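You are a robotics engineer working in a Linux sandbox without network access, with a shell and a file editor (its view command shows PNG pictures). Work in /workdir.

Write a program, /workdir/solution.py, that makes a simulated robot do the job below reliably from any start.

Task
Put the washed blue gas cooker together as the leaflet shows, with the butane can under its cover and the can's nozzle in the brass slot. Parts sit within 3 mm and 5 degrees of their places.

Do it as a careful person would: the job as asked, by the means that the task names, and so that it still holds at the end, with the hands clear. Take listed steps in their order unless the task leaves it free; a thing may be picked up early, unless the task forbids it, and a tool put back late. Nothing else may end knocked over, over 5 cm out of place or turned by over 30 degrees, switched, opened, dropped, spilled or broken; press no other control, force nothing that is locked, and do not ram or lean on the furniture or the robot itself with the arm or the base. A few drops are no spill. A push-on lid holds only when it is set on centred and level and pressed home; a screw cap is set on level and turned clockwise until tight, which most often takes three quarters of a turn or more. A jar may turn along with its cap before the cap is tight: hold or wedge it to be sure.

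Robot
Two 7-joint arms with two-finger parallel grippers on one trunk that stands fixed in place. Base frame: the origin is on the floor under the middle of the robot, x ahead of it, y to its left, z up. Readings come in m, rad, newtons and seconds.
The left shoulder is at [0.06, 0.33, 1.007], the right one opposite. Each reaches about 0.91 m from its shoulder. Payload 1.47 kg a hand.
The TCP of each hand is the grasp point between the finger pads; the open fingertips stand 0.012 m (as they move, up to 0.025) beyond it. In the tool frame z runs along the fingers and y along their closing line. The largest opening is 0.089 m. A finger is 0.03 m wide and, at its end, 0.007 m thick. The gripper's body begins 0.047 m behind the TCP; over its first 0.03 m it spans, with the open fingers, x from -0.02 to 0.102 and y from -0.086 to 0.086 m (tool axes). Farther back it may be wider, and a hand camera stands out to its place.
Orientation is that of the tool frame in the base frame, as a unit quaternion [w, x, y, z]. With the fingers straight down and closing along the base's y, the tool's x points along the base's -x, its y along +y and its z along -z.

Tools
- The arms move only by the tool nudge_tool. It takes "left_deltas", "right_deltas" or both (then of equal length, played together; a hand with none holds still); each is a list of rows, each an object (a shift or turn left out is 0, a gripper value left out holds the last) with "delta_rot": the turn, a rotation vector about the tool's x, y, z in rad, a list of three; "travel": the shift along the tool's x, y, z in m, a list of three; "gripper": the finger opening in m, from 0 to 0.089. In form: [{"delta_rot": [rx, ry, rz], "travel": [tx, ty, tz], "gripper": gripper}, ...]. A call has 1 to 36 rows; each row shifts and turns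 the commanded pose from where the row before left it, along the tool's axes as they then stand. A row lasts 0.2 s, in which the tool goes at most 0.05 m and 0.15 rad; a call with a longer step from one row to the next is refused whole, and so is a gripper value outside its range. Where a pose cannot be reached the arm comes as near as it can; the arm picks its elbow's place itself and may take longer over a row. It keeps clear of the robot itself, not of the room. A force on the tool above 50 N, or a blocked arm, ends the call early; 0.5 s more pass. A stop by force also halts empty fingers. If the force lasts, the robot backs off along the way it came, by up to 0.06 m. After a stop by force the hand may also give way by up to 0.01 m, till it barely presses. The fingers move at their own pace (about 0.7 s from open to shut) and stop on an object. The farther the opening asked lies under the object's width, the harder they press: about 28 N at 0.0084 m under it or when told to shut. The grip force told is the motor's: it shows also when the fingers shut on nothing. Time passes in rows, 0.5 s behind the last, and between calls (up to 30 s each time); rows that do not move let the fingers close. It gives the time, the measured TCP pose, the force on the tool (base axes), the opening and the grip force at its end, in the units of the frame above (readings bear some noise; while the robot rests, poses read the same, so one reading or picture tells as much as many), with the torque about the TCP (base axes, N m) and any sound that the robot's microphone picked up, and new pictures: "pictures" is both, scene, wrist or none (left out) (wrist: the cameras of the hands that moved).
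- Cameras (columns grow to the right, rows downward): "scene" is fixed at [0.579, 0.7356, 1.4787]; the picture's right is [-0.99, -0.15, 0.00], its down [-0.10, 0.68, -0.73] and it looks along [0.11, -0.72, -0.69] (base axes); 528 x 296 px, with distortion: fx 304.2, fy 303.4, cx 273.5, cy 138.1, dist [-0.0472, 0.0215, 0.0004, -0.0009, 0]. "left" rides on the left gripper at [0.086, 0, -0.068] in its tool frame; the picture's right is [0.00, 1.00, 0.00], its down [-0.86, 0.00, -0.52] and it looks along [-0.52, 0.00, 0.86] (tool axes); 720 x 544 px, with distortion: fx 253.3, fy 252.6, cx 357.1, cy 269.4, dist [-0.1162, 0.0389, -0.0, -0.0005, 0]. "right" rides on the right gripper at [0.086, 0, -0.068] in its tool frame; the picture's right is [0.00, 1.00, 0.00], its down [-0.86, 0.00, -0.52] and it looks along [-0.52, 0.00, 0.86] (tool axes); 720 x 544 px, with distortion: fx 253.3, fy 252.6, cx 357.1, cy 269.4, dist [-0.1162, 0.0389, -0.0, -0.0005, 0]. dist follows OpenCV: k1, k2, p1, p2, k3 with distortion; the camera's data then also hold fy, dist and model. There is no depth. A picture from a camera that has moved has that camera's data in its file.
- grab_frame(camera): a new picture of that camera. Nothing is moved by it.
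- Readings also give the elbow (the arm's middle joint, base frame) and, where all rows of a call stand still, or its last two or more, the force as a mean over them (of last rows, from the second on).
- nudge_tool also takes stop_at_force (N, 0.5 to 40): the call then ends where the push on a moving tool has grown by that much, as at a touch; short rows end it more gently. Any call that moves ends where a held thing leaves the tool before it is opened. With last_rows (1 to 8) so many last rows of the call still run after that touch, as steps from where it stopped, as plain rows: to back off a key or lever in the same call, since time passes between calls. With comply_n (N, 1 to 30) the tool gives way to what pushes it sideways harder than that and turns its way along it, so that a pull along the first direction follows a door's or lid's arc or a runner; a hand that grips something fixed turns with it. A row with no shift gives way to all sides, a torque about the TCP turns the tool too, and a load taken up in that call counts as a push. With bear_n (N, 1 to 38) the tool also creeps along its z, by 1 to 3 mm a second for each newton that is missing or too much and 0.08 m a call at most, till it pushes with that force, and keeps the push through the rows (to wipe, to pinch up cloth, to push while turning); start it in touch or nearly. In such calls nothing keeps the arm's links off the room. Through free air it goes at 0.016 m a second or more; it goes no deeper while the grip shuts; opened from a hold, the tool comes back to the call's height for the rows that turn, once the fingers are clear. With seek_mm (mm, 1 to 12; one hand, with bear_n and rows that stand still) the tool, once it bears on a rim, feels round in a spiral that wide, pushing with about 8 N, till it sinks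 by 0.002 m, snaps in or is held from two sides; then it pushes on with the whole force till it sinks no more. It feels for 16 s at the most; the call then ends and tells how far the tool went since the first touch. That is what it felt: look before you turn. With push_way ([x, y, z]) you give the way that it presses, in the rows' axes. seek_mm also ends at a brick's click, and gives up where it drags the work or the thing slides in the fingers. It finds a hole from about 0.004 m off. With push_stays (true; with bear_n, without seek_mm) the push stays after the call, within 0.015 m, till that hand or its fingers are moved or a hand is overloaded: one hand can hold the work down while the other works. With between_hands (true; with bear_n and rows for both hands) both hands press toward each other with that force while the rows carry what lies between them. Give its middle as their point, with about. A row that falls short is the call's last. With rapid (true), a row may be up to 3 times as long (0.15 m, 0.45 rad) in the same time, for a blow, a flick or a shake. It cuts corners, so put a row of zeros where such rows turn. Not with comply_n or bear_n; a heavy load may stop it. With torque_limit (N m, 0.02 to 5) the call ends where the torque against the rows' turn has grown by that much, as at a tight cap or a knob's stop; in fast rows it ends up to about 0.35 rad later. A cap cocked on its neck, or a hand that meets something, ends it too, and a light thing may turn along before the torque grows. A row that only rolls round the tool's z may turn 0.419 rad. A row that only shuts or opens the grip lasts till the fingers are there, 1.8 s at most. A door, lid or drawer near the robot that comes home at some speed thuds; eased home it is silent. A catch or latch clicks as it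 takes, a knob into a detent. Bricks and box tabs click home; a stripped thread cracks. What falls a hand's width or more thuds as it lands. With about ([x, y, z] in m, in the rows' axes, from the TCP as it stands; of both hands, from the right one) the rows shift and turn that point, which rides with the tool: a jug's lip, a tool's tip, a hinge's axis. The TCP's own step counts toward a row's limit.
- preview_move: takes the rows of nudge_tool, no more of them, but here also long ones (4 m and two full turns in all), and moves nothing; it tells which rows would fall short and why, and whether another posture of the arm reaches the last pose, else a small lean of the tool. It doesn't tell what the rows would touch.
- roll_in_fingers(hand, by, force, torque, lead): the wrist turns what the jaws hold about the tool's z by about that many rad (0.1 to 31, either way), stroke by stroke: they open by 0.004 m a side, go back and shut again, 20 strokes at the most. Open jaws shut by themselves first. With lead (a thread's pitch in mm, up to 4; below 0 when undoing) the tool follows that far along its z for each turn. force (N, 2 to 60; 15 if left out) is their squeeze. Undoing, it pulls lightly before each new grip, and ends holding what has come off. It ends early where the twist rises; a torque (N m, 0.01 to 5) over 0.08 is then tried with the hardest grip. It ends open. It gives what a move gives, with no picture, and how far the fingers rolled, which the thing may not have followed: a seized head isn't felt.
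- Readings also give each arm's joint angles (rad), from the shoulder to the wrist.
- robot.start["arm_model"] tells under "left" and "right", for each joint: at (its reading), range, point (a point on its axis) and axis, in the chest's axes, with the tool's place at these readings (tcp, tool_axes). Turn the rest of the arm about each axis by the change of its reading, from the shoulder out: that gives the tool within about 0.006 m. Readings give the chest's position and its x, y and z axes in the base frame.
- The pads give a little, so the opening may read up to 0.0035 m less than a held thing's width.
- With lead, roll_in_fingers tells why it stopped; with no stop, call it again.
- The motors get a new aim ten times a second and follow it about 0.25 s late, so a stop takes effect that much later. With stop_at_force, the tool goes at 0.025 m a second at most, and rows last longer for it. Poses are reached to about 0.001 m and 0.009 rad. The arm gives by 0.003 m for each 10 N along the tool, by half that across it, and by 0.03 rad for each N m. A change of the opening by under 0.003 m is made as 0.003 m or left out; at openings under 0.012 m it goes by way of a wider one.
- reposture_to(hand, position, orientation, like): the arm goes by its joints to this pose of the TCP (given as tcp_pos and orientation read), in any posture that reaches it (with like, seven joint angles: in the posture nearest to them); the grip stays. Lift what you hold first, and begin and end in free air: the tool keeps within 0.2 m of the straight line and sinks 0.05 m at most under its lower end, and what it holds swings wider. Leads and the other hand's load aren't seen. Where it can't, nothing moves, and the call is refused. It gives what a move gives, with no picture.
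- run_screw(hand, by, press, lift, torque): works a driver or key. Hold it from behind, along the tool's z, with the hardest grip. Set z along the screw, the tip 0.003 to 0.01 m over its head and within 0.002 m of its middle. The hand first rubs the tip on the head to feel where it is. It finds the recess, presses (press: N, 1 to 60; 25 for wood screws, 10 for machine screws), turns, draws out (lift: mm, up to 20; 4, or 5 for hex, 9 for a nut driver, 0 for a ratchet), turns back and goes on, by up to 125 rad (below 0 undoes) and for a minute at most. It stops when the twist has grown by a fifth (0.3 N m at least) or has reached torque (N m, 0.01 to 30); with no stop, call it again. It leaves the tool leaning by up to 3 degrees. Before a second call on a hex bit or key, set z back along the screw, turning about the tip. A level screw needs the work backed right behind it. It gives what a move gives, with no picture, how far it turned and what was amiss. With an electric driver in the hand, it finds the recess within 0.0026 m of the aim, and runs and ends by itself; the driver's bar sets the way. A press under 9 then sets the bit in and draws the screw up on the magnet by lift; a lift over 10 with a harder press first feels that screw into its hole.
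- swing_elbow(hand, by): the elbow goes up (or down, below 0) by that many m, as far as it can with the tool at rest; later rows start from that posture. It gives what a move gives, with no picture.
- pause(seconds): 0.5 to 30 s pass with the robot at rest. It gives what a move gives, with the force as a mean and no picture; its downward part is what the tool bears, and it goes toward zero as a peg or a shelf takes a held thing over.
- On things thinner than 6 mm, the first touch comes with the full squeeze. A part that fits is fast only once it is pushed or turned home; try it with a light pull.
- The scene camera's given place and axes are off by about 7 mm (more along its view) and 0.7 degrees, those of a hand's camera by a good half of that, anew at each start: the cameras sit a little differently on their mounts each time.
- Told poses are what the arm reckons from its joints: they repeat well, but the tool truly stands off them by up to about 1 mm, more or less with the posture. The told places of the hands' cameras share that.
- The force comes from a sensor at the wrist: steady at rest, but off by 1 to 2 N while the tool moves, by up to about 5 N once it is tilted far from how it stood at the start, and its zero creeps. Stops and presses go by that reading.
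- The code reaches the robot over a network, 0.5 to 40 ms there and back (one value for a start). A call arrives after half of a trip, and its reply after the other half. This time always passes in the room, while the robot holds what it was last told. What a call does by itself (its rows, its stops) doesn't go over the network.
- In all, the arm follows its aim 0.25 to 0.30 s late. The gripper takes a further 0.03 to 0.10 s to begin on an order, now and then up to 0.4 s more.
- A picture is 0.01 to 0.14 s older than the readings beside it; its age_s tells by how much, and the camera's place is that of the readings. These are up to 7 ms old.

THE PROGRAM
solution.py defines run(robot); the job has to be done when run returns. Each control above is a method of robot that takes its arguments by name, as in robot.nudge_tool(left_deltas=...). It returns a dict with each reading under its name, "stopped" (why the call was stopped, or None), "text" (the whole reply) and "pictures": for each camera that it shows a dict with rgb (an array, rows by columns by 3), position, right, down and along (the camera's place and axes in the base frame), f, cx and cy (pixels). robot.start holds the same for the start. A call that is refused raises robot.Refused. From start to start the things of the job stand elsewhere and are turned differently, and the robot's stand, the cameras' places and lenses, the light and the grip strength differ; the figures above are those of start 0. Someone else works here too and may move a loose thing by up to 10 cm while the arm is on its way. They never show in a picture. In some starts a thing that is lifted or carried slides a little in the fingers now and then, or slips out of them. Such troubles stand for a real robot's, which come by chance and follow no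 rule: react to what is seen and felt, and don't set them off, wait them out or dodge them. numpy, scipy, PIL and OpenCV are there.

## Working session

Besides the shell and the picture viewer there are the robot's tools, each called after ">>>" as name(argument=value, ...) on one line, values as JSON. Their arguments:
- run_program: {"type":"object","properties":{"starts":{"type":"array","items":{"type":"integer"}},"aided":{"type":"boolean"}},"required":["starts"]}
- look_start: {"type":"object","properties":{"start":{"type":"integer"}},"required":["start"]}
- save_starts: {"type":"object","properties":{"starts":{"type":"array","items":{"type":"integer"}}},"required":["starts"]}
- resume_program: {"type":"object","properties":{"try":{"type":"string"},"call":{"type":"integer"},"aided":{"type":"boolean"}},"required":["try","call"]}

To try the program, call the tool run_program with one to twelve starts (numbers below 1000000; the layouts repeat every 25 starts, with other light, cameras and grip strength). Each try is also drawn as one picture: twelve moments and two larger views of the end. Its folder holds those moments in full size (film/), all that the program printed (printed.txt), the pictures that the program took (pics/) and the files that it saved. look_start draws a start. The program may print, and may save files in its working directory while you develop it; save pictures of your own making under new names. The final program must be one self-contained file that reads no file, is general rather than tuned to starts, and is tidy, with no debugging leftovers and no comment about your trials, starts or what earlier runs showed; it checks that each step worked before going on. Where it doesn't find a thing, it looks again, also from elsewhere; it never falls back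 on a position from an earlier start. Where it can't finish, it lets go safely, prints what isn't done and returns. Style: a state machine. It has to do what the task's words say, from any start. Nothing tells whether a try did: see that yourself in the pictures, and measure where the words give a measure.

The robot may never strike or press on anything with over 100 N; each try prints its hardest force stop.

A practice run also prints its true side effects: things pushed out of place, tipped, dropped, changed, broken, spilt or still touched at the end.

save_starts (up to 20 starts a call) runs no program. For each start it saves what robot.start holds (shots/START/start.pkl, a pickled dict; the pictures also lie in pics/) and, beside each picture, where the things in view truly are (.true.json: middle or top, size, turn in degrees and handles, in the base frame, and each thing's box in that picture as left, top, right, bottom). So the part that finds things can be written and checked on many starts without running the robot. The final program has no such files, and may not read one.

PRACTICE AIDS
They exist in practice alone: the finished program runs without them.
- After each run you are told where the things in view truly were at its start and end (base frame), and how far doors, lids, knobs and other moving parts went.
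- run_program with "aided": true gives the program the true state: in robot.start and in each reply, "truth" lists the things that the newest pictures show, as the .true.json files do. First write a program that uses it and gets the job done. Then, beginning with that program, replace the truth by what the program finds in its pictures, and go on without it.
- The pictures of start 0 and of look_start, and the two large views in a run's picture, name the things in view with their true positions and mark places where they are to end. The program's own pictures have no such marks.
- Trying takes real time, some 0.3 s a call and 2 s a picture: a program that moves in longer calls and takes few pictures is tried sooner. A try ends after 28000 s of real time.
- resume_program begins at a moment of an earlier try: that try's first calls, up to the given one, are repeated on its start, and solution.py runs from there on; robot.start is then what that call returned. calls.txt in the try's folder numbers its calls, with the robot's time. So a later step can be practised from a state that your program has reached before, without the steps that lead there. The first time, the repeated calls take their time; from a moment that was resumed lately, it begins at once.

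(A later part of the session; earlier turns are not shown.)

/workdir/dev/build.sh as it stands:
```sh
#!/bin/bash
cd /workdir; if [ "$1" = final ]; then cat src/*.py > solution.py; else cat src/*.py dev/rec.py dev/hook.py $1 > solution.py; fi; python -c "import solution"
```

```bash
cd /workdir; cat src/i_job.py
```

```text
# ------------------------------------------------------------------------------------- the state machine

SEARCH_ORDER = (BODY, COVER, CAN, PAN, SUPPORT, RING, CAP, CUP)
MOST_STEPS, MOST_GRASPS, MOST_SEARCHES, MOST_INSERTIONS, MOST_SETBACKS = 600, 12, 3, 4, 4
ABOVE_ALL = 0.23


class State(enum.Enum):
    """Each state is carried out by the method of Job that bears its name, and that returns the next state."""
    SURVEY, SEARCH, PLAN, APPROACH, GRASP, DRAG, LIFT, HAND_OVER, CARRY, ALIGN = range(10)
    INSERT, RELEASE, INSPECT, PUT_ASIDE, RECOVER, REVIEW, GIVE_UP, END = range(10, 18)


class Job:
    def __init__(self, robot):
        self.arms = {hand: Arm(robot, hand) for hand in ("left", "right")}
        self.planner = Planner({hand: Chain(robot.start, hand) for hand in self.arms})
        self.world = World()
        self.task = None      # the transfer in hand
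        self.held = None      # the pose of the held part in the tool's frame
        self.turn = None      # in which of its like turns the held part is to be put down
        self.origin = None    # where the held part was taken from
        self.missing = {}     # the things that are lost, and the points where they were last seen
        self.shunned = collections.defaultdict(list)
        self.grasps, self.searches, self.doubts = (collections.Counter() for _ in range(3))
        self.insertions = self.setbacks = 0

    def run(self):
        state = State.SURVEY
        for step in itertools.count():
            if state is State.END:
                return
            try:
                state = self.carry_out(State.GIVE_UP if step > MOST_STEPS else state)
            except Setback as setback:
                print(f"Setback in {state.name}: {setback}.")
                if isinstance(setback, Slip):
                    self.lose_part()
                state = State.RECOVER

    def carry_out(self, state):
        return getattr(self, state.name.lower())()

    # ---- moving

    @property
    def arm(self):
        return self.arms[self.task.hand]

    @property
    def part(self):
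        return self.task.part

    @property
    def target(self):
        """The pose in which the held part is to end."""
        return (self.world.seat(self.part) if self.task.spot is None else self.task.spot) @ self.turn

    def tool_at(self, height, aside=0.0):
        """The tool's pose that has the held part at a height over its target."""
        return shifted(self.target @ inverse(self.held), Z * height + aside)

    def hop(self, arm, goal):
        q, strain = self.planner.chains[arm.hand].postures([goal])
        return np.isfinite(strain[0]) and arm.reposture(goal, q[0])

    def travel(self, arm, goal, beside=()):
        """Takes a hand and its load to the goal, over all that is in the way.
        The other arm makes room first, unless it is among the obstacles given with beside."""
        for other in self.arms.values():
            if other is not arm and goal is not arm.parking and not beside and gap(other.pose, other.parking)[0] > 0.03:
                self.travel(other, other.parking)
        loaded = self.held is not None and arm is self.arm
        load = part_balls(self.part, self.held) if loaded else np.zeros((1, 4))
        spheres, step = np.vstack([hand_balls(round(arm.opening, 3)), load]), LOADED_STEP if loaded else FREE_STEP
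        routes = functools.partial(self.planner.routes, arm.hand, arm.joints, arm.aim, goal, spheres,
                                   [*self.world.obstacles(), *beside])
        for legs in itertools.islice(routes(), 3):
            if arm.can_follow(sum(legs, [])):
                for leg in legs:
                    stopped = max(gap(arm.aim, leg[-1])) > 2 * MM and arm.follow(leg, step)
                    if stopped:
                        raise Setback(stopped)
                return
        high = self.world.table + ABOVE_ALL + np.linalg.norm(load[:, :3], axis=1).max()
        for up, across, _ in itertools.islice(routes(high), 1):
            arm.move(up[0], step)
            if self.hop(arm, across[-1]):
                return arm.move(goal, step)
        raise Setback("there is no clear way")

    def withdraw(self, arm, height):
        """Raises the hand; at the end of its reach it comes in toward the shoulder."""
        top = shifted(arm.aim, Z * height)
        if arm.follow([top], NEAR_STEP, stop_at_force=10):
            inward = unit((self.planner.chains[arm.hand].shoulder - top[:3, 3]) * [1, 1, 0])
            arm.follow([shifted(top, inward * 0.3 * (top - arm.pose)[2, 3])], NEAR_STEP, stop_at_force=15)

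    def close_on(self, arm, grip):
        """Shuts the fingers, and tells whether they have stopped on something of the right width."""
        arm.set_fingers(0)
        return -5 * MM < arm.opening - grip.width < 3.5 * MM

    def lower(self, aside):
        """Lowers the held part till it bears on something.  Returns its height over the target."""
        self.arm.follow([self.tool_at(-5 * MM, aside)], TOUCH_STEP, stop_at_force=self.part.push)
        return (self.arm.pose - self.tool_at(0))[2, 3]

    # ---- looking

    def look(self, arm):
        view = arm.look()
        if self.held is not None and arm is self.arm:
            view.add_screen(self.part.shape, view.tool @ self.held)
        return view

    def look_at(self, point, distance, count):
        """Pictures of a point from different sides, taken by the loaded hand if there is one."""
        hands = list(self.arms) if self.held is None else [self.task.hand]
        views = []
        for hand, tool in self.planner.viewpoints(self.world, hands, point, distance, count):
            self.travel(self.arms[hand], tool)
            views.append(self.look(self.arms[hand]))
        return views

    def note(self, thing, fit):
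        """Takes a new sighting into the world, or counts the thing as lost.  Returns how far it has moved."""
        old = self.world.poses.get(thing)
        if fit is None:
            if old is not None:
                self.missing[thing] = apply(old, thing.shape.middle)
                self.world = self.world if thing is BODY else self.world.without(thing)
            return np.inf
        self.missing.pop(thing, None)
        self.world = self.world.with_part(thing, fit.pose)
        strayed = np.inf if old is None else gap(old, fit.pose)[0]
        if thing is BODY and strayed > 6 * MM:
            self.world.stance = fit.pose
        return strayed

    def track(self, thing, views):
        return self.note(thing, refind(thing, self.world, views))

    def refresh(self, views, but=None):
        """Finds anew each loose thing that the views show not to be where it was.  True if there was one."""
        changed = False
        for thing in SEARCH_ORDER:
            if thing is not but and thing in self.world.poses and thing not in self.world.seated:
                fit = fit_pose(self.world.shape(thing), self.world.poses[thing], views, self.world.others(thing), (4, 2), SNUG)
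                if fit.seen > 40 and fit.score < 0.25:
                    changed |= self.track(thing, views) > 5 * MM
        return changed

    def measure_hold(self, view):
        """Measures how the part sits between the fingers."""
        fit = fit_held(self.part, self.held, self.world, view)
        gripping = self.arm.opening > max(self.task.grip.width - 8 * MM, 1.5 * MM)
        if not gripping and fit.merit < 0.5:
            raise Slip(f"the {self.part.name} is not in the hand")
        if fit.merit > 0.25:
            self.held = inverse(view.tool) @ fit.pose
            view.add_screen(self.part.shape, fit.pose)

    def lose_part(self):
        if self.held is not None:
            x, y, _ = apply(self.arm.pose @ self.held, self.part.shape.middle)
            self.missing[self.part] = np.array([x, y, self.world.ground(np.array([x, y])) + 0.01])
            self.held = None

    def seating_error(self, part, views):
        """The part's fit on the cooker, and its miss as a share of what is allowed."""
        seat, others = self.world.seat(part), self.world.others(part)
        T = self.world.poses.get(part, seat)
        level = min(seat @ part.turns, key=lambda turned: gap(turned, T)[1])
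        free = max((fit_pose(part.shape, shifted(level, Z * h * MM), views, others, slack=[5 * MM] * 3 + [0.1] * 3)
                    for h in (0, 5, 12)), key=lambda fit: fit.merit)
        fit = fit_pose(part.shape, level, views, others, slack=ON_THE_FLAT, axes=self.world.poses[BODY][:3, :3])
        fit = fit if fit.score > free.score - 0.08 else free
        distance = np.linalg.norm(apply(fit.pose, part.shape.middle) - apply(seat, part.shape.middle))
        angle = angle_between(fit.pose[:3, 2], seat[:3, 2]) if part.round else gap(fit.pose, level)[1]
        return fit, max(distance / (2.8 * MM), angle / (4 * DEG)) if fit.sure else np.inf

    def accept(self, part, views):
        """Counts the part as seated if the views bear that out."""
        fit, error = self.seating_error(part, views)
        if error < 1:
            self.note(part, fit)
            self.world.set_seated([*self.world.seated, part])
            print(f"The {part.name} is in place.")
        return fit, error < 1

    # ---- states

    def survey(self):
        """Looks over the table with both hands, and finds the board, the cooker and its parts."""
        views, wider = [], 0.06 * self.searches[BOARD]
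        self.searches[BOARD] += 1
        self.hop(self.arms["right"], self.arms["right"].parking)
        for arm in self.arms.values():
            mine = []
            for y, azimuth, lean in ((0.36, 10, 15), (0.02, -60, 10), (0.16, 50, 20)):
                point = np.array([0.62, arm.side * y, WORKTOP])
                self.hop(arm, gaze(point, 0.33 + wider, (180 + arm.side * azimuth) * DEG, lean * DEG))
                mine.append(self.look(arm))
            self.hop(arm, arm.parking)
            align_lens(arm.lens, mine)
            views += mine
        board = find_board(views)
        if board is None:
            return State.SURVEY if self.searches[BOARD] < MOST_SEARCHES else State.GIVE_UP
        self.world.poses[BOARD] = board
        for thing in SEARCH_ORDER:
            self.missing[thing] = board[:3, 3]
            self.note(thing, find(thing, self.world, views))
            if thing in (BODY, SEARCH_ORDER[-1]):
                calibrate(self.world, views)
        self.world.stance = self.world.poses.get(BODY)
        return State.PLAN

    def search(self):
        """Looks for a lost thing: first round where it was last seen, then all along the board."""
        thing = min(self.missing, key=lambda thing: (self.searches[thing], SEARCH_ORDER.index(thing)))
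        self.searches[thing] += 1
        board, views = self.world.poses[BOARD], []
        sweep = [apply(board, (x, y, 0)) for x in (0, -0.14) for y in (0.38, 0.13, -0.13, -0.38)]
        rounds = [([self.missing[thing]], 0.2 + 0.04 * self.searches[thing], 3), (sweep[:4], 0.28, 2), (sweep[4:], 0.3, 1)]
        for points, distance, count in rounds:
            for point in points:
                views += self.look_at(point, distance, count)
            self.refresh(views, but=thing)
            if self.grasps[thing] and thing is not BODY and self.accept(thing, views)[1]:
                break
            fits = [find(thing, self.world, views, toppled) for toppled in (False, True)[:1 + (thing is not BODY)]]
            if any(fits):
                self.note(thing, max(filter(None, fits), key=lambda fit: fit.merit))
                break
        if thing not in self.missing:
            self.searches[thing] = 0
        return State.PLAN if self.held is None else State.CARRY

    def plan(self):
        """Chooses what to move next, and how."""
        world, planner = self.world, self.planner
        left = [part for part in PARTS if part not in world.seated]
        if not left:
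            return State.REVIEW
        part, needed = left[0], {BODY, left[0]} & set(self.missing)
        if any(self.searches[thing] >= MOST_SEARCHES for thing in needed) or self.grasps[part] >= MOST_GRASPS:
            return State.GIVE_UP
        if needed or any(not self.searches[thing] for thing in self.missing):
            return State.SEARCH
        self.task = None
        if CUP in left and self.grasps[BODY] < 3:
            beyond = [later for later in left if planner.seat_cost(world, later) > 3.5]
            self.task = beyond and (planner.drag(world, beyond, 1.2) or planner.drag(world, beyond, 2.5))
        if not self.task:
            grasps = planner.grasps(world, part, self.shunned[part])
            self.task = (planner.transfer(world, grasps) or planner.relay(world, part, grasps)
                         or planner.turn_over(world, part, self.shunned[part]))
        if self.task:
            return State.APPROACH
        self.doubts[part] += 1
        self.note(part, None)
        return State.SEARCH if self.doubts[part] < MOST_SEARCHES else State.GIVE_UP

    def approach(self):
        """Brings the hand before the part and looks whether all is still as it was."""
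        arm, part, pick = self.arm, self.part, self.task.pick
        self.travel(arm, pick @ pose(-STANDOFF * Z))
        views = [self.look(arm)]
        strayed = self.track(part, views)
        if self.refresh(views, but=part) or strayed > 6 * MM:
            return State.PLAN
        tools = self.world.poses[part] @ part.turns @ self.task.grip.tool
        self.task = self.task._replace(pick=min(tools, key=lambda tool: gap(tool, pick)[1]))
        return State.GRASP if gap(self.task.pick, pick)[1] < 10 * DEG else State.PLAN

    def grasp(self):
        """Feels its way in, looks that the part is between the fingers, and shuts them."""
        arm, part, grip, pick = self.arm, self.part, self.task.grip, self.task.pick
        self.grasps[part] += 1
        arm.set_fingers(grip.wide)
        if not arm.follow([pick @ pose(-Z * d) for d in (STANDOFF - 5 * MM, 25 * MM)], NEAR_STEP, stop_at_force=5):
            arm.follow([pick], 0.003, stop_at_force=5)
        there = fit_pose(self.world.shape(part), self.world.poses[part], [self.look(arm)], self.world.others(part), (8, 4, 2), SNUG)
        if there.score > 0.3 and gap(there.pose, self.world.poses[part])[0] < 6 * MM:
            if gap(arm.pose, pick)[0] < 3 * MM and self.close_on(arm, grip):
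                if part is BODY:
                    return State.DRAG
                self.origin = self.world.poses.pop(part)
                self.held = inverse(arm.pose) @ self.origin
                self.insertions = self.setbacks = 0
                return State.LIFT
            self.shunned[part].append(pick)
            arm.set_fingers(grip.wide)
        arm.follow([pick @ pose(-STANDOFF * Z)], NEAR_STEP, stop_at_force=10)
        arm.set_fingers(WIDE_OPEN)
        self.track(part, [self.look(arm)])
        return State.PLAN

    def drag(self):
        """Slides the cooker nearer by its post."""
        arm, body, start = self.arm, self.world.poses[BODY], self.arm.aim
        arm.follow([shifted(start, (self.task.spot - body)[:3, 3] * [1, 1, 0])], NEAR_STEP, stop_at_force=25)
        self.world = self.world.with_part(BODY, shifted(body, (arm.pose - start)[:3, 3] * [1, 1, 0]))
        arm.set_fingers(self.task.grip.loose)
        self.withdraw(arm, 0.08)
        arm.set_fingers(WIDE_OPEN)
        self.track(BODY, [self.look(arm)])
        return State.PLAN

    def lift(self):
        arm = self.arm
        arm.move(shifted(arm.aim, Z * 0.04), NEAR_STEP, stop_at_force=15)
        self.measure_hold(self.look(arm))
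        return State.CARRY

    def hand_over(self):
        """Passes the part to the other hand, which takes it from its right side."""
        giver, part = self.arm, self.part
        meeting = self.planner.meeting(self.world, self.task, self.held)
        if not meeting:
            return State.PUT_ASIDE
        offer, task = meeting
        taker, held = self.arms[task.hand], self.held
        self.travel(giver, offer)
        self.measure_hold(self.look(giver))
        if max(np.divide(gap(held, self.held), (5 * MM, 8 * DEG))) > 1:
            return State.HAND_OVER
        hand = whole_hand(round(giver.opening, 3))
        self.travel(taker, task.pick @ pose(-STANDOFF * Z), [Obstacle(hand, giver.pose, 0, 0)])
        T = giver.pose @ self.held
        fit = fit_pose(part.shape, T, [self.look(taker)], [(hand, giver.pose)], slack=SNUG)
        T = fit.pose if fit.sure else T
        pick = min(T @ part.turns @ task.grip.tool, key=lambda tool: gap(tool, task.pick)[1])
        taker.set_fingers(task.grip.wide)
        stopped = taker.follow([pick @ pose(-Z * (STANDOFF - 5 * MM)), pick], 0.003, stop_at_force=4)
        if stopped or not self.close_on(taker, task.grip):
            raise Setback(f"the {part.name} was not taken over")
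        loose, self.task, self.held = self.task.grip.loose, task, inverse(taker.pose) @ T
        giver.set_fingers(loose)
        giver.move(giver.aim @ pose(-STANDOFF * Z), NEAR_STEP)
        giver.set_fingers(WIDE_OPEN)
        self.travel(giver, giver.parking, [Obstacle(whole_hand(round(taker.opening, 3)), taker.pose, 0, 0),
                                           Obstacle(part.shape, T, 0, 0)])
        self.measure_hold(self.look(taker))
        return State.CARRY

    def carry(self):
        """Takes the part high over its target, and looks whether the cooker is still there."""
        arm, part, task = self.arm, self.part, self.task
        if task.hand_over:
            return State.HAND_OVER
        if task.spot is None and BODY in self.missing:
            return State.SEARCH if self.searches[BODY] < MOST_SEARCHES else State.PUT_ASIDE
        tools, cost = (a[0] for a in self.planner.places(self.world, task.hand, part, [task.grip], task.spot, self.held))
        if cost.min() > task.cost + 4:
            return State.PUT_ASIDE
        self.turn = part.turns[np.argmin(cost + [0.1 * gap(tool, arm.pose)[1] for tool in tools])]
        self.travel(arm, self.tool_at(part.entry + OVERLOOK))
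        view = self.look(arm)
        self.measure_hold(view)
        if task.spot is None:
            self.track(BODY, [view])
        return State.ALIGN if self.still_over_target(part.entry + OVERLOOK) else State.CARRY

    def still_over_target(self, height):
        distance, angle = gap(self.arm.pose, self.tool_at(height))
        return distance < 8 * MM and angle < 8 * DEG and (self.task.spot is not None or BODY not in self.missing)

    def align(self):
        """Close over the seat, measures the part and the cooker in one picture."""
        arm, part = self.arm, self.part
        if self.task.spot is None:
            arm.follow([self.tool_at(part.entry + HOVER)], NEAR_STEP, stop_at_force=5)
            view = self.look(arm)
            self.measure_hold(view)
            self.track(BODY, [view])
            if not self.still_over_target(part.entry + HOVER):
                self.insertions += 1
                return State.CARRY if self.insertions < MOST_INSERTIONS else State.PUT_ASIDE
        return State.INSERT

    def insert(self):
        """Lowers the part, feeling round for the way in where it catches.  The depth tells whether it is in."""
        arm, part, seating = self.arm, self.part, self.task.spot is None
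        self.insertions += 1
        arm.follow([self.tool_at(part.entry + 4 * MM if seating else 10 * MM)], NEAR_STEP, stop_at_force=5)
        arm.rest()
        unloaded, height = arm.force, self.lower(0.0)
        for probe in range(8 if seating else 0):
            if height < part.caught * (0.6 if probe < 2 else 1):
                break
            arm.rest()
            here, push = (arm.pose - self.tool_at(height))[:3, 3], (arm.force - unloaded) * [1, 1, 0]
            if np.linalg.norm(push) > 0.7:
                aside = here + unit(push) * 0.8 * MM
            else:
                aside = rot(Z * 2.4 * (probe + 8 * self.insertions)) @ X * math.sqrt(probe * self.insertions) * 0.75 * MM
            arm.follow([self.tool_at(height + 1.5 * MM, here), self.tool_at(height + 1.5 * MM, aside)], TOUCH_STEP, stop_at_force=6)
            height = self.lower(aside)
        if height < (part.caught if seating else 8 * MM):
            return State.RELEASE
        self.withdraw(arm, max(part.entry + HOVER - height, 5 * MM))
        return State.ALIGN if seating and self.insertions < MOST_INSERTIONS else State.PUT_ASIDE

    def release(self):
        arm, part = self.arm, self.part
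        self.world.poses[part], self.held = self.target, None
        arm.set_fingers(self.task.grip.loose)
        self.withdraw(arm, part.entry + OVERLOOK)
        arm.set_fingers(WIDE_OPEN)
        return State.INSPECT

    def inspect(self):
        """Checks that the part lies as it should, from more sides if the first look leaves a doubt."""
        part, views = self.part, [self.look(self.arm)]
        if self.task.spot is not None:
            self.track(part, views)
            return State.PLAN
        for again in (False, True):
            if again:
                views += self.look_at(apply(self.world.seat(part), part.shape.middle), 0.17, 2)
            self.track(BODY, views)
            fit, seated = self.accept(part, views)
            if seated:
                return State.PLAN
        self.note(part, fit if fit.merit > 0.45 else None)
        return State.PLAN

    def put_aside(self):
        """Finds a free spot for a part that cannot be seated as it is held."""
        task = self.task
        self.shunned[self.part].append(task.pick)
        spots = sorted(free_spots(self.world, self.part), key=lambda spot: gap(spot, self.origin)[0])
        for spot in [*spots[:60], self.origin]:
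            if task.spot is None or gap(spot, task.spot)[0] > 0.03:
                cost = self.planner.places(self.world, task.hand, self.part, [task.grip], spot, self.held)[1].min()
                if cost < 3:
                    self.task = task._replace(cost=cost, spot=spot, hand_over=False)
                    return State.CARRY
        return State.GIVE_UP

    def recover(self):
        """After a setback: frees the hands, and looks at how things stand now."""
        self.setbacks += 1
        for arm in self.arms.values():
            if gap(arm.pose, arm.parking)[0] > 0.03 and (self.held is None or arm is not self.arm):
                arm.set_fingers(min(arm.opening + 0.012, WIDE_OPEN))
                arm.follow([arm.aim @ pose(-0.04 * Z)], NEAR_STEP, stop_at_force=10)
                arm.set_fingers(WIDE_OPEN)
                self.refresh([self.look(arm)])
        if self.held is None:
            return State.PLAN
        self.withdraw(self.arm, 0.02)
        self.measure_hold(self.look(self.arm))
        if self.setbacks >= 2 * MOST_SETBACKS:
            return State.GIVE_UP
        return State.CARRY if self.setbacks % MOST_SETBACKS else State.PUT_ASIDE

    def review(self):
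        """Looks the finished cooker over and clears the hands."""
        views = self.look_at(apply(self.world.poses[BODY], (0, 0, DECK * MM)), 0.24, 2)
        self.track(BODY, views)
        for part in (SUPPORT, CAP, COVER):
            fit, error = self.seating_error(part, views)
            if error > 1.6:
                self.world.set_seated(other for other in self.world.seated if other is not part)
                self.note(part, None)
                return State.PLAN
        for arm in self.arms.values():
            self.travel(arm, arm.parking)
        print("The cooker is put together.")
        return State.END

    def give_up(self):
        """Sets down what is held, clears the hands and tells what is not done."""
        print("Not done:", ", ".join(part.name for part in PARTS if part not in self.world.seated) or "the last check")
        if self.held is not None:
            arm = self.arm
            drop = lowest(self.part, arm.pose @ self.held) - self.world.table
            self.held = None
            arm.follow([shifted(arm.aim, -Z * drop)], 0.003, stop_at_force=4)
            arm.set_fingers(self.task.grip.loose)
            self.withdraw(arm, 0.1)
        return State.END


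def run(robot):
    Job(robot).run()
```

```bash
cd /workdir; cat dev/hook.py dev/rec.py dev/brief.py dev/calls.py dev/lib.py dev/sub.py dev/mont.py; ls runs
```

```text
# ---- development only
import time as _time
_LOG=open('dev.log','w'); _TRUTH={}
def _log(*a): builtins.print(*a,file=_LOG,flush=True)
np.set_printoptions(precision=1,suppress=True,linewidth=200)
_NAMES={BODY:'blue cooker body',PAN:'round drip pan',SUPPORT:'black pan support',CUP:'silver burner cup',RING:'brass flame ring',CAP:'black burner cap',CAN:'green butane can',COVER:'blue can cover'}
def _err(th,T):
    t=_TRUTH.get(_NAMES.get(th))
    if t is None: return ''
    c=apply(T,th.shape.middle if th is not BODY else [0,-0.009,0.0413]); d=(c-t['centre'])/MM
    return f"err{d} yaw{wrap(heading(T)-t['yaw']*DEG,th.period)/DEG if not th.round else 0:.1f} tilt{tilt(T)/DEG:.1f}/{t['tilt']}"
class _Rec(Recorder):
    def _keep(self,name,kw,r):
        super()._keep(name,kw,r)
        if r.get('truth') and r.get('pictures'): _TRUTH.clear(); _TRUTH.update({t['name']:t for t in r['truth']})
        n=len(self.log)-1
        if name=='preview_move':
            for k,v in r.items():
                if 'short' in k and v: _log('   preview short',str(v)[:150])
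        elif name=='reposture_to' and n>16: _log(f'   #{n} reposture',r['stopped'] or '')
        elif r.get('stopped'):
            h='left' if 'left_deltas' in kw else 'right'
            _log(f"   #{n} {'SLIP' if 'left the tool' in r['stopped'] else 'touch' if 'as was asked' in r['stopped'] else r['stopped'][:170]} z{r[h+'_tcp_pos'][2]*1000:.1f} F{np.array(r[h+'_force'])} open{r[h+'_opening']*1000:.1f}")
_refind,_fit_held,_find=refind,fit_held,find
def refind(th,w,v):
    f=_refind(th,w,v); _log('   refind',th.name,f and f'm{f.merit:.2f} s{f.seen:.0f} moved{(f.pose-w.poses[th])[:3,3]/MM if th in w.poses else 0} {_err(th,f.pose)}'); return f
def find(th,w,v,*a):
    f=_find(th,w,v,*a); _log('   find',th.name,a,f and f'm{f.merit:.2f} s{f.seen:.0f} at{f.pose[:3,3]*1000} {_err(th,f.pose)}'); return f
_fit_pose=fit_pose
def fit_pose(shape,T,views,others=(),spans=(8,5,3,2,2),**k):
    return _fit_pose(shape,T,views,others,spans,**k)
def fit_pose(*a,**k):
    f=_fit_pose(*a,**k)
    if len(a)>4 and a[4]==(8,4,2): _log(f'   there sc{f.score:.2f} s{f.seen:.0f} d{(f.pose-a[1])[:3,3]/MM}')
    return f
def fit_held(p,held,w,v):
    f=_fit_held(p,held,w,v); o=offset_from(inverse(v.tool)@f.pose,held)
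    _log('   held',f'm{f.merit:.2f} s{f.seen:.0f} change{o[:3]/MM}{o[3:]/DEG} {_err(p,f.pose)}'); return f
class _Job(Job):
    def carry_out(self,state):
        t=self.task; r=self.arms['left'].robot; t0=_time.process_time()
        _log(f"#{len(r.log)-1} {state.name}",*([t.part.name,t.hand,f'cost{t.cost:.1f} lean{angle_between(-t.pick[:3,2],Z)/DEG:.0f} spot={t.spot is not None}'] if state is State.APPROACH else []))
        try: s=super().carry_out(state)
        except Setback as e: raise
        if state is State.GRASP: _log(f'   opening {self.arm.opening*1000:.1f} miss{(self.arm.pose-t.pick)[:3,3]/MM}')
        if state is State.INSERT: _log(f"   at{(self.arm.pose-self.tool_at(0))[:3,3]/MM} F{np.array(self.arm.reply[t.hand+'_force'])}")
        if state is State.SURVEY and BOARD in self.world.poses:
            _log('   board',self.world.poses[BOARD][:3,3]*1000,*[(a.lens.mount-NOMINAL_MOUNT)[:3,3]/MM for a in self.arms.values()])
        return s
    def look(self,arm):
        v=super().look(arm); r=arm.robot
        r.log[-1][2]['state']=dict(mount=arm.lens.mount.copy(),poses={t.name:T for t,T in self.world.poses.items()},seated=[t.name for t in self.world.seated],stance=self.world.stance,held=self.held,part=self.task and self.task.part.name)
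        return v
    def seating_error(self,part,views):
        f,e=super().seating_error(part,views); B=self.world.poses[BODY]
        _log(f"   seating {part.name} e{e:.2f} m{f.merit:.2f} s{f.seen:.0f} off{B[:3,:3].T@(apply(f.pose,part.shape.middle)-apply(self.world.seat(part),part.shape.middle))/MM} {_err(part,f.pose)}"); return f,e
import builtins
def print(*a,**k):
    builtins.print(*a,file=_LOG,flush=True)
    if not k and str(a[0])[:8] in('Not done','The cook','CRASH'): builtins.print(*a)
def run(robot):
    robot=_Rec(robot)
    try: _Job(robot).run()
    except Exception: _log(traceback.format_exc()); print('CRASH')
    finally: robot.save()

# ---- development only: records every reply
import pickle as _pickle
class Recorder:
    def __init__(self, robot):
        self._robot = robot; self.start = robot.start; self.Refused = robot.Refused
        self.log = []; self._keep('start', {}, robot.start)
    def _keep(self, name, kw, r):
        d = {k: v for k, v in r.items() if k not in ('pictures', 'text')}
        d['pictures'] = {c: {k: v for k, v in p.items() if k != 'rgb'} for c, p in r.get('pictures', {}).items()}
        self.log.append((name, kw, d))
    def __getattr__(self, name):
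        def call(**kw):
            r = getattr(self._robot, name)(**kw)
            self._keep(name, kw, r)
            return r
        return call
    def save(self):
        _pickle.dump(self.log, open('log.pkl', 'wb'))
import sys,re
# the unusual lines of dev logs
for d in sys.argv[1:]:
    print('==',d); L=open(d+'/dev.log').read().split('\n'); part=''; st=''; seen={}
    for i,l in enumerate(L):
        m=re.match(r'#(\d+) ([A-Z_]+)(.*)',l)
        if m:
            st=m[2]; n=m[1]
            if st=='APPROACH': part=m[3].split(' cost')[0]
            if st in('SEARCH','DRAG','PUT_ASIDE','GIVE_UP','HAND_OVER') or st=='APPROACH' and ('True' in l or seen.get(part[:9])): print(l[:150])
            if st=='APPROACH': seen[part[:9]]=1
            if st=='INSERT':
                t=[]
                for k in L[i+1:]:
                    if k[:1]=='#': break
                    t.append(k)
                if len(t)>2: print(f'  #{n} insert{part}',[re.search(r'z([\d.]+)',x)[1] for x in t[:-1] if ' z' in x],t[-1])
            continue
        bad=False
        e=re.search(r'err\[([^\]]*)\]',l)
        if e and max(abs(float(x)) for x in e[1].split())>3.2: bad=True
        e=re.search(r'(moved|change)\[([^\]]*)\]',l)
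        if e and max(abs(float(x)) for x in e[2].split())>4: bad=True
        e=re.search(r' m(0\.\d+)',l)
        if e and float(e[1])<0.42: bad=True
        e=re.search(r' e([\d.]+|inf) ',l)
        if e and float(e[1])>0.85: bad=True
        if 'None' in l or 'SLIP' in l or 'short' in l or 'reposture' in l or 'Error' in l or 'File' in l or 'stopped in' in l and 'Setback' not in l or 'Setback' in l and 'left the tool' not in l and 'not in the hand' not in l or 'touch' in l and st!='INSERT' or st=='SEARCH' and 'True' in l: bad=True
        if st=='RECOVER' and 'held' in l and ' m0.0' in l or st=='RECOVER' and 'SLIP' in l: bad=False
        if bad: print(f'  #{n} {st[:5]}{part[:9]}:',l.strip()[:150])
exec(open('dev/lib.py').read())
log=pickle.load(open(sys.argv[1]+'/log.pkl','rb')); last=None
a,b=int(sys.argv[2]),int(sys.argv[3])
for n,(name,kw,r) in enumerate(log):
    if 'left_tcp_pos' not in r: continue
    if a<=n<=b and name=='nudge_tool':
        h='left' if 'left_deltas' in kw else 'right'; T=told_pose(last,h); T0=T.copy()
        for row in kw[h+'_deltas']: T=T@pose(row.get('travel',(0,0,0)),rot(row.get('delta_rot',(0,0,0))))
        o=offset_from(told_pose(r,h),T); c=offset_from(T,T0)
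        print(n,r['t'],h[0],len(kw[h+'_deltas']),'cmd',np.round(c[:3]/MM,1),np.round(c[3:]/DEG,1),'miss',np.round(o[:3]/MM,1),np.round(o[3:]/DEG,1),'F',r[h+'_force'],round(r[h+'_opening']*1000,1),r[h+'_gripper_force'],'STOP' if r['stopped'] else '',r.get('sound',''))
    last=r
import sys,time,os; sys.path.insert(0,'dev')
os.environ.setdefault('OMP_NUM_THREADS','1'); os.environ.setdefault('OPENBLAS_NUM_THREADS','1')
from data import *
for f in sorted(glob.glob('src/*.py')): exec(compile(open(f).read(),f,'exec'))
np.set_printoptions(precision=3,suppress=True,linewidth=170)
exec(open('dev/env.py').read().split("linewidth=170)\n")[1])
KEY={'body':BODY,'pan':PAN,'cup':CUP,'ring':RING,'cap':CAP,'support':SUPPORT,'can':CAN,'cover':COVER,'board':BOARD}
def truth_world(s):
    T={}
    for f in glob.glob(f'shots/{s}/pics/*.true.json'):
        for t in json.load(open(f))['things']: T[t['name']]=t
    W=World()
    for k,th in KEY.items():
        t=T.get(NAMES[k])
        if t is None or k=='board': continue
        W.poses[th]=tpose(k,t)
        if k in('cup','ring','cap') and t['tilt']>5:
            R=rot(Y*-t['tilt']*DEG); W.poses[th]=pose(np.array(t['centre'])-R@Z*t['size'][2]/2,R)
    b=T.get(NAMES['board']); xy=b['centre'][:2] if b else {1:(.71,.09),6:(.66,.04),9:(.66,-.06),17:(.71,-.01)}.get(s,W.poses[BODY][:2,3])
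    W.poses[BOARD]=pose([*xy,0.752]); W.stance=W.poses[BODY]
    return W
def start_of(s): return pickle.load(open(f'shots/{s}/start.pkl','rb'))
def sub(fn,a,b):
    s=open(fn).read(); assert s.count(a)==1,(fn,s.count(a),a); open(fn,'w').write(s.replace(a,b))
def between(fn,a,b,new):
    s=open(fn).read(); i=s.index(a); j=s.index(b,i) if b else len(s); open(fn,'w').write(s[:i]+new+s[j:])
import sys
from PIL import Image
# usage: mont.py out cols scale [crop=l,t,r,b] [rot] files...
a=sys.argv[1:]
out,cols,sc=a[0],int(a[1]),float(a[2]); a=a[3:]
crop=None;rot=False
if a[0].startswith('crop='): crop=[int(v) for v in a[0][5:].split(',')]; a=a[1:]
if a[0]=='rot': rot=True; a=a[1:]
ims=[]
for f in a:
    im=Image.open(f).convert('RGB')
    if crop: im=im.crop(crop)
    if rot: im=im.rotate(180)
    ims.append(im.resize((int(im.width*sc),int(im.height*sc)),Image.LANCZOS))
w=max(i.width for i in ims);h=max(i.height for i in ims)
W=Image.new('RGB',(w*cols,h*((len(ims)+cols-1)//cols)))
for k,i in enumerate(ims): W.paste(i,(w*(k%cols),h*(k//cols)))
W.save(out)
002_start1
004_start21
005_start21
006_start21
007_start3
008_start13
008_start22
009_start1
010_start25
010_start26
010_start27
010_start28
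010_start29
010_start30
010_start31
010_start32
010_start33
010_start34
010_start35
010_start36
011_start25
012_start26
012_start27
012_start28
012_start29
012_start30
012_start31
```

```bash
cd /workdir; dev/build.sh; echo built
```

```text
built
```

>>> run_program(starts=[25,26,29,32,33,34], aided=true)

```text
start 25: the program ran to its end; ended at 590 s after 316 calls; force stops 0; side effects: none; picture: runs/013_start25/film.png
truly, at the start (base frame, m): blue cooker body middle [0.69, -0.009, 0.793], turned -91.0 degrees; round drip pan middle [0.779, 0.223, 0.76], turned -91.0 degrees; black pan support middle [0.763, -0.246, 0.78], turned -91.0 degrees; silver burner cup middle [0.53, 0.054, 0.76], turned 78.0 degrees; brass flame ring middle [0.729, 0.388, 0.76], turned 160.0 degrees; black burner cap middle [0.644, 0.36, 0.759], turned 81.0 degrees; green butane can middle [0.631, -0.209, 0.82], turned 39.0 degrees; blue can cover middle [0.633, -0.368, 0.794], turned 84.0 degrees; yellow prep board middle [0.699, -0.01, 0.746], turned -91.0 degrees
truly, at the end (base frame, m): blue cooker body middle [0.69, -0.009, 0.793], turned -91.0 degrees; round drip pan middle [0.7, 0.032, 0.826], turned -97.0 degrees; black pan support middle [0.7, 0.034, 0.849], turned -91.0 degrees; silver burner cup middle [0.7, 0.033, 0.833], turned -47.0 degrees; brass flame ring middle [0.701, 0.033, 0.847], turned 151.0 degrees; black burner cap middle [0.701, 0.033, 0.857], turned -36.0 degrees; green butane can middle [0.693, -0.098, 0.81], turned -92.0 degrees; blue can cover middle [0.696, -0.097, 0.82], turned 89.0 degrees
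The cooker is put together.

start 26: the program ran to its end; ended at 992 s after 489 calls; force stops 0; side effects: none; picture: runs/013_start26/film.png
truly, at the start (base frame, m): blue cooker body middle [0.739, 0.117, 0.793], turned 2.0 degrees; round drip pan middle [0.785, 0.325, 0.76], turned -90.0 degrees; black pan support middle [0.754, -0.119, 0.78], turned -81.0 degrees; silver burner cup middle [0.53, 0.398, 0.761], turned -80.0 degrees; brass flame ring middle [0.71, 0.511, 0.76], turned 140.0 degrees; black burner cap middle [0.594, 0.546, 0.75], turned 154.0 degrees; green butane can middle [0.584, -0.117, 0.82], turned 101.0 degrees; blue can cover middle [0.721, -0.316, 0.794], turned 162.0 degrees; yellow prep board middle [0.71, 0.09, 0.746], turned -90.0 degrees
truly, at the end (base frame, m): blue cooker body middle [0.674, 0.117, 0.793], turned -2.0 degrees; round drip pan middle [0.633, 0.127, 0.826], turned -90.0 degrees; black pan support middle [0.632, 0.128, 0.849], turned -2.0 degrees; silver burner cup middle [0.632, 0.127, 0.833], turned -37.0 degrees; brass flame ring middle [0.632, 0.127, 0.847], turned 141.0 degrees; black burner cap middle [0.632, 0.126, 0.857], turned 126.0 degrees; blue can cover middle [0.761, 0.122, 0.82], turned 178.0 degrees
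The cooker is put together.

start 29: the program ran to its end; ended at 649 s after 341 calls; force stops 0; side effects: none; picture: runs/013_start29/film.png
truly, at the start (base frame, m): blue cooker body middle [0.679, 0.008, 0.793], turned 88.0 degrees; round drip pan middle [0.785, 0.225, 0.76], turned -90.0 degrees; black pan support middle [0.78, -0.245, 0.78], turned -90.0 degrees; silver burner cup middle [0.553, 0.358, 0.764], turned -176.0 degrees; brass flame ring middle [0.661, 0.264, 0.76], turned -87.0 degrees; black burner cap middle [0.653, 0.383, 0.759], turned 30.0 degrees; green butane can middle [0.665, -0.187, 0.82], turned 12.0 degrees; blue can cover middle [0.69, -0.42, 0.794], turned 150.0 degrees
truly, at the end (base frame, m): blue cooker body middle [0.679, 0.008, 0.793], turned 88.0 degrees; round drip pan middle [0.668, -0.034, 0.826], turned -91.0 degrees; black pan support middle [0.669, -0.034, 0.849], turned -92.0 degrees; silver burner cup middle [0.668, -0.034, 0.833], turned 62.0 degrees; brass flame ring middle [0.668, -0.033, 0.847], turned 155.0 degrees; black burner cap middle [0.667, -0.033, 0.857], turned 124.0 degrees; blue can cover middle [0.673, 0.096, 0.82], turned 88.0 degrees
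The cooker is put together.

start 32: the program ran to its end; ended at 674 s after 353 calls; force stops 0; side effects: none; picture: runs/013_start32/film.png
truly, at the start (base frame, m): blue cooker body middle [0.601, -0.01, 0.793], turned -90.0 degrees; round drip pan middle [0.652, 0.22, 0.76], turned 104.0 degrees; black pan support middle [0.68, -0.245, 0.78], turned -90.0 degrees; silver burner cup middle [0.429, 0.157, 0.761], turned -102.0 degrees; brass flame ring middle [0.623, 0.392, 0.76], turned 106.0 degrees; black burner cap middle [0.537, 0.421, 0.759], turned 117.0 degrees; green butane can middle [0.531, -0.227, 0.82], turned -41.0 degrees; blue can cover middle [0.501, -0.394, 0.794], turned 92.0 degrees; yellow prep board middle [0.61, -0.01, 0.746], turned -90.0 degrees
truly, at the end (base frame, m): blue cooker body middle [0.601, -0.01, 0.793], turned -90.0 degrees; round drip pan middle [0.61, 0.032, 0.826], turned 110.0 degrees; black pan support middle [0.609, 0.033, 0.849], turned 0.0 degrees; silver burner cup middle [0.61, 0.032, 0.833], turned -101.0 degrees; brass flame ring middle [0.609, 0.033, 0.847], turned -89.0 degrees; black burner cap middle [0.609, 0.033, 0.857], turned 82.0 degrees; blue can cover middle [0.609, -0.098, 0.82], turned 90.0 degrees
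The cooker is put together.

start 33: the program ran to its end; ended at 425 s after 224 calls; force stops 0; side effects: none; picture: runs/013_start33/film.png
truly, at the start (base frame, m): blue cooker body middle [0.651, -0.06, 0.793], turned -90.0 degrees; round drip pan middle [0.735, 0.175, 0.76], turned -90.0 degrees; black pan support middle [0.73, -0.295, 0.78], turned -90.0 degrees; silver burner cup middle [0.575, 0.12, 0.764], turned -90.0 degrees; brass flame ring middle [0.55, 0.218, 0.76], turned 143.0 degrees; black burner cap middle [0.548, 0.333, 0.759], turned -62.0 degrees; green butane can middle [0.566, -0.24, 0.82], turned -172.0 degrees; blue can cover middle [0.716, -0.463, 0.794], turned -113.0 degrees; yellow prep board middle [0.66, -0.06, 0.746], turned -90.0 degrees
truly, at the end (base frame, m): blue cooker body middle [0.651, -0.06, 0.793], turned -90.0 degrees; round drip pan middle [0.659, -0.018, 0.826], turned -122.0 degrees; black pan support middle [0.66, -0.018, 0.849], turned 180.0 degrees; silver burner cup middle [0.66, -0.018, 0.833], turned -95.0 degrees; brass flame ring middle [0.66, -0.018, 0.847], turned 136.0 degrees; black burner cap middle [0.66, -0.018, 0.857], turned 20.0 degrees; green butane can middle [0.656, -0.149, 0.81], turned -90.0 degrees; blue can cover middle [0.66, -0.149, 0.82], turned -90.0 degrees
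The cooker is put together.

start 34: the program ran to its end; ended at 469 s after 256 calls; force stops 0; side effects: none; picture: runs/013_start34/film.png
truly, at the start (base frame, m): blue cooker body middle [0.629, -0.068, 0.793], turned 22.0 degrees; round drip pan middle [0.735, 0.175, 0.76], turned -90.0 degrees; black pan support middle [0.73, -0.295, 0.78], turned -90.0 degrees; silver burner cup middle [0.53, 0.206, 0.764], turned -166.0 degrees; brass flame ring middle [0.53, 0.395, 0.755], turned 150.0 degrees; black burner cap middle [0.643, 0.313, 0.759], turned -4.0 degrees; green butane can middle [0.522, -0.268, 0.82], turned -78.0 degrees; blue can cover middle [0.686, -0.468, 0.794], turned 75.0 degrees
truly, at the end (base frame, m): blue cooker body middle [0.629, -0.068, 0.793], turned 22.0 degrees; round drip pan middle [0.587, -0.076, 0.826], turned -95.0 degrees; black pan support middle [0.587, -0.075, 0.849], turned -68.0 degrees; silver burner cup middle [0.587, -0.076, 0.833], turned -160.0 degrees; brass flame ring middle [0.587, -0.076, 0.847], turned 140.0 degrees; black burner cap middle [0.587, -0.076, 0.857], turned -8.0 degrees; green butane can middle [0.709, -0.034, 0.81], turned -158.0 degrees; blue can cover middle [0.709, -0.028, 0.82], turned -159.0 degrees
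The cooker is put together.
```

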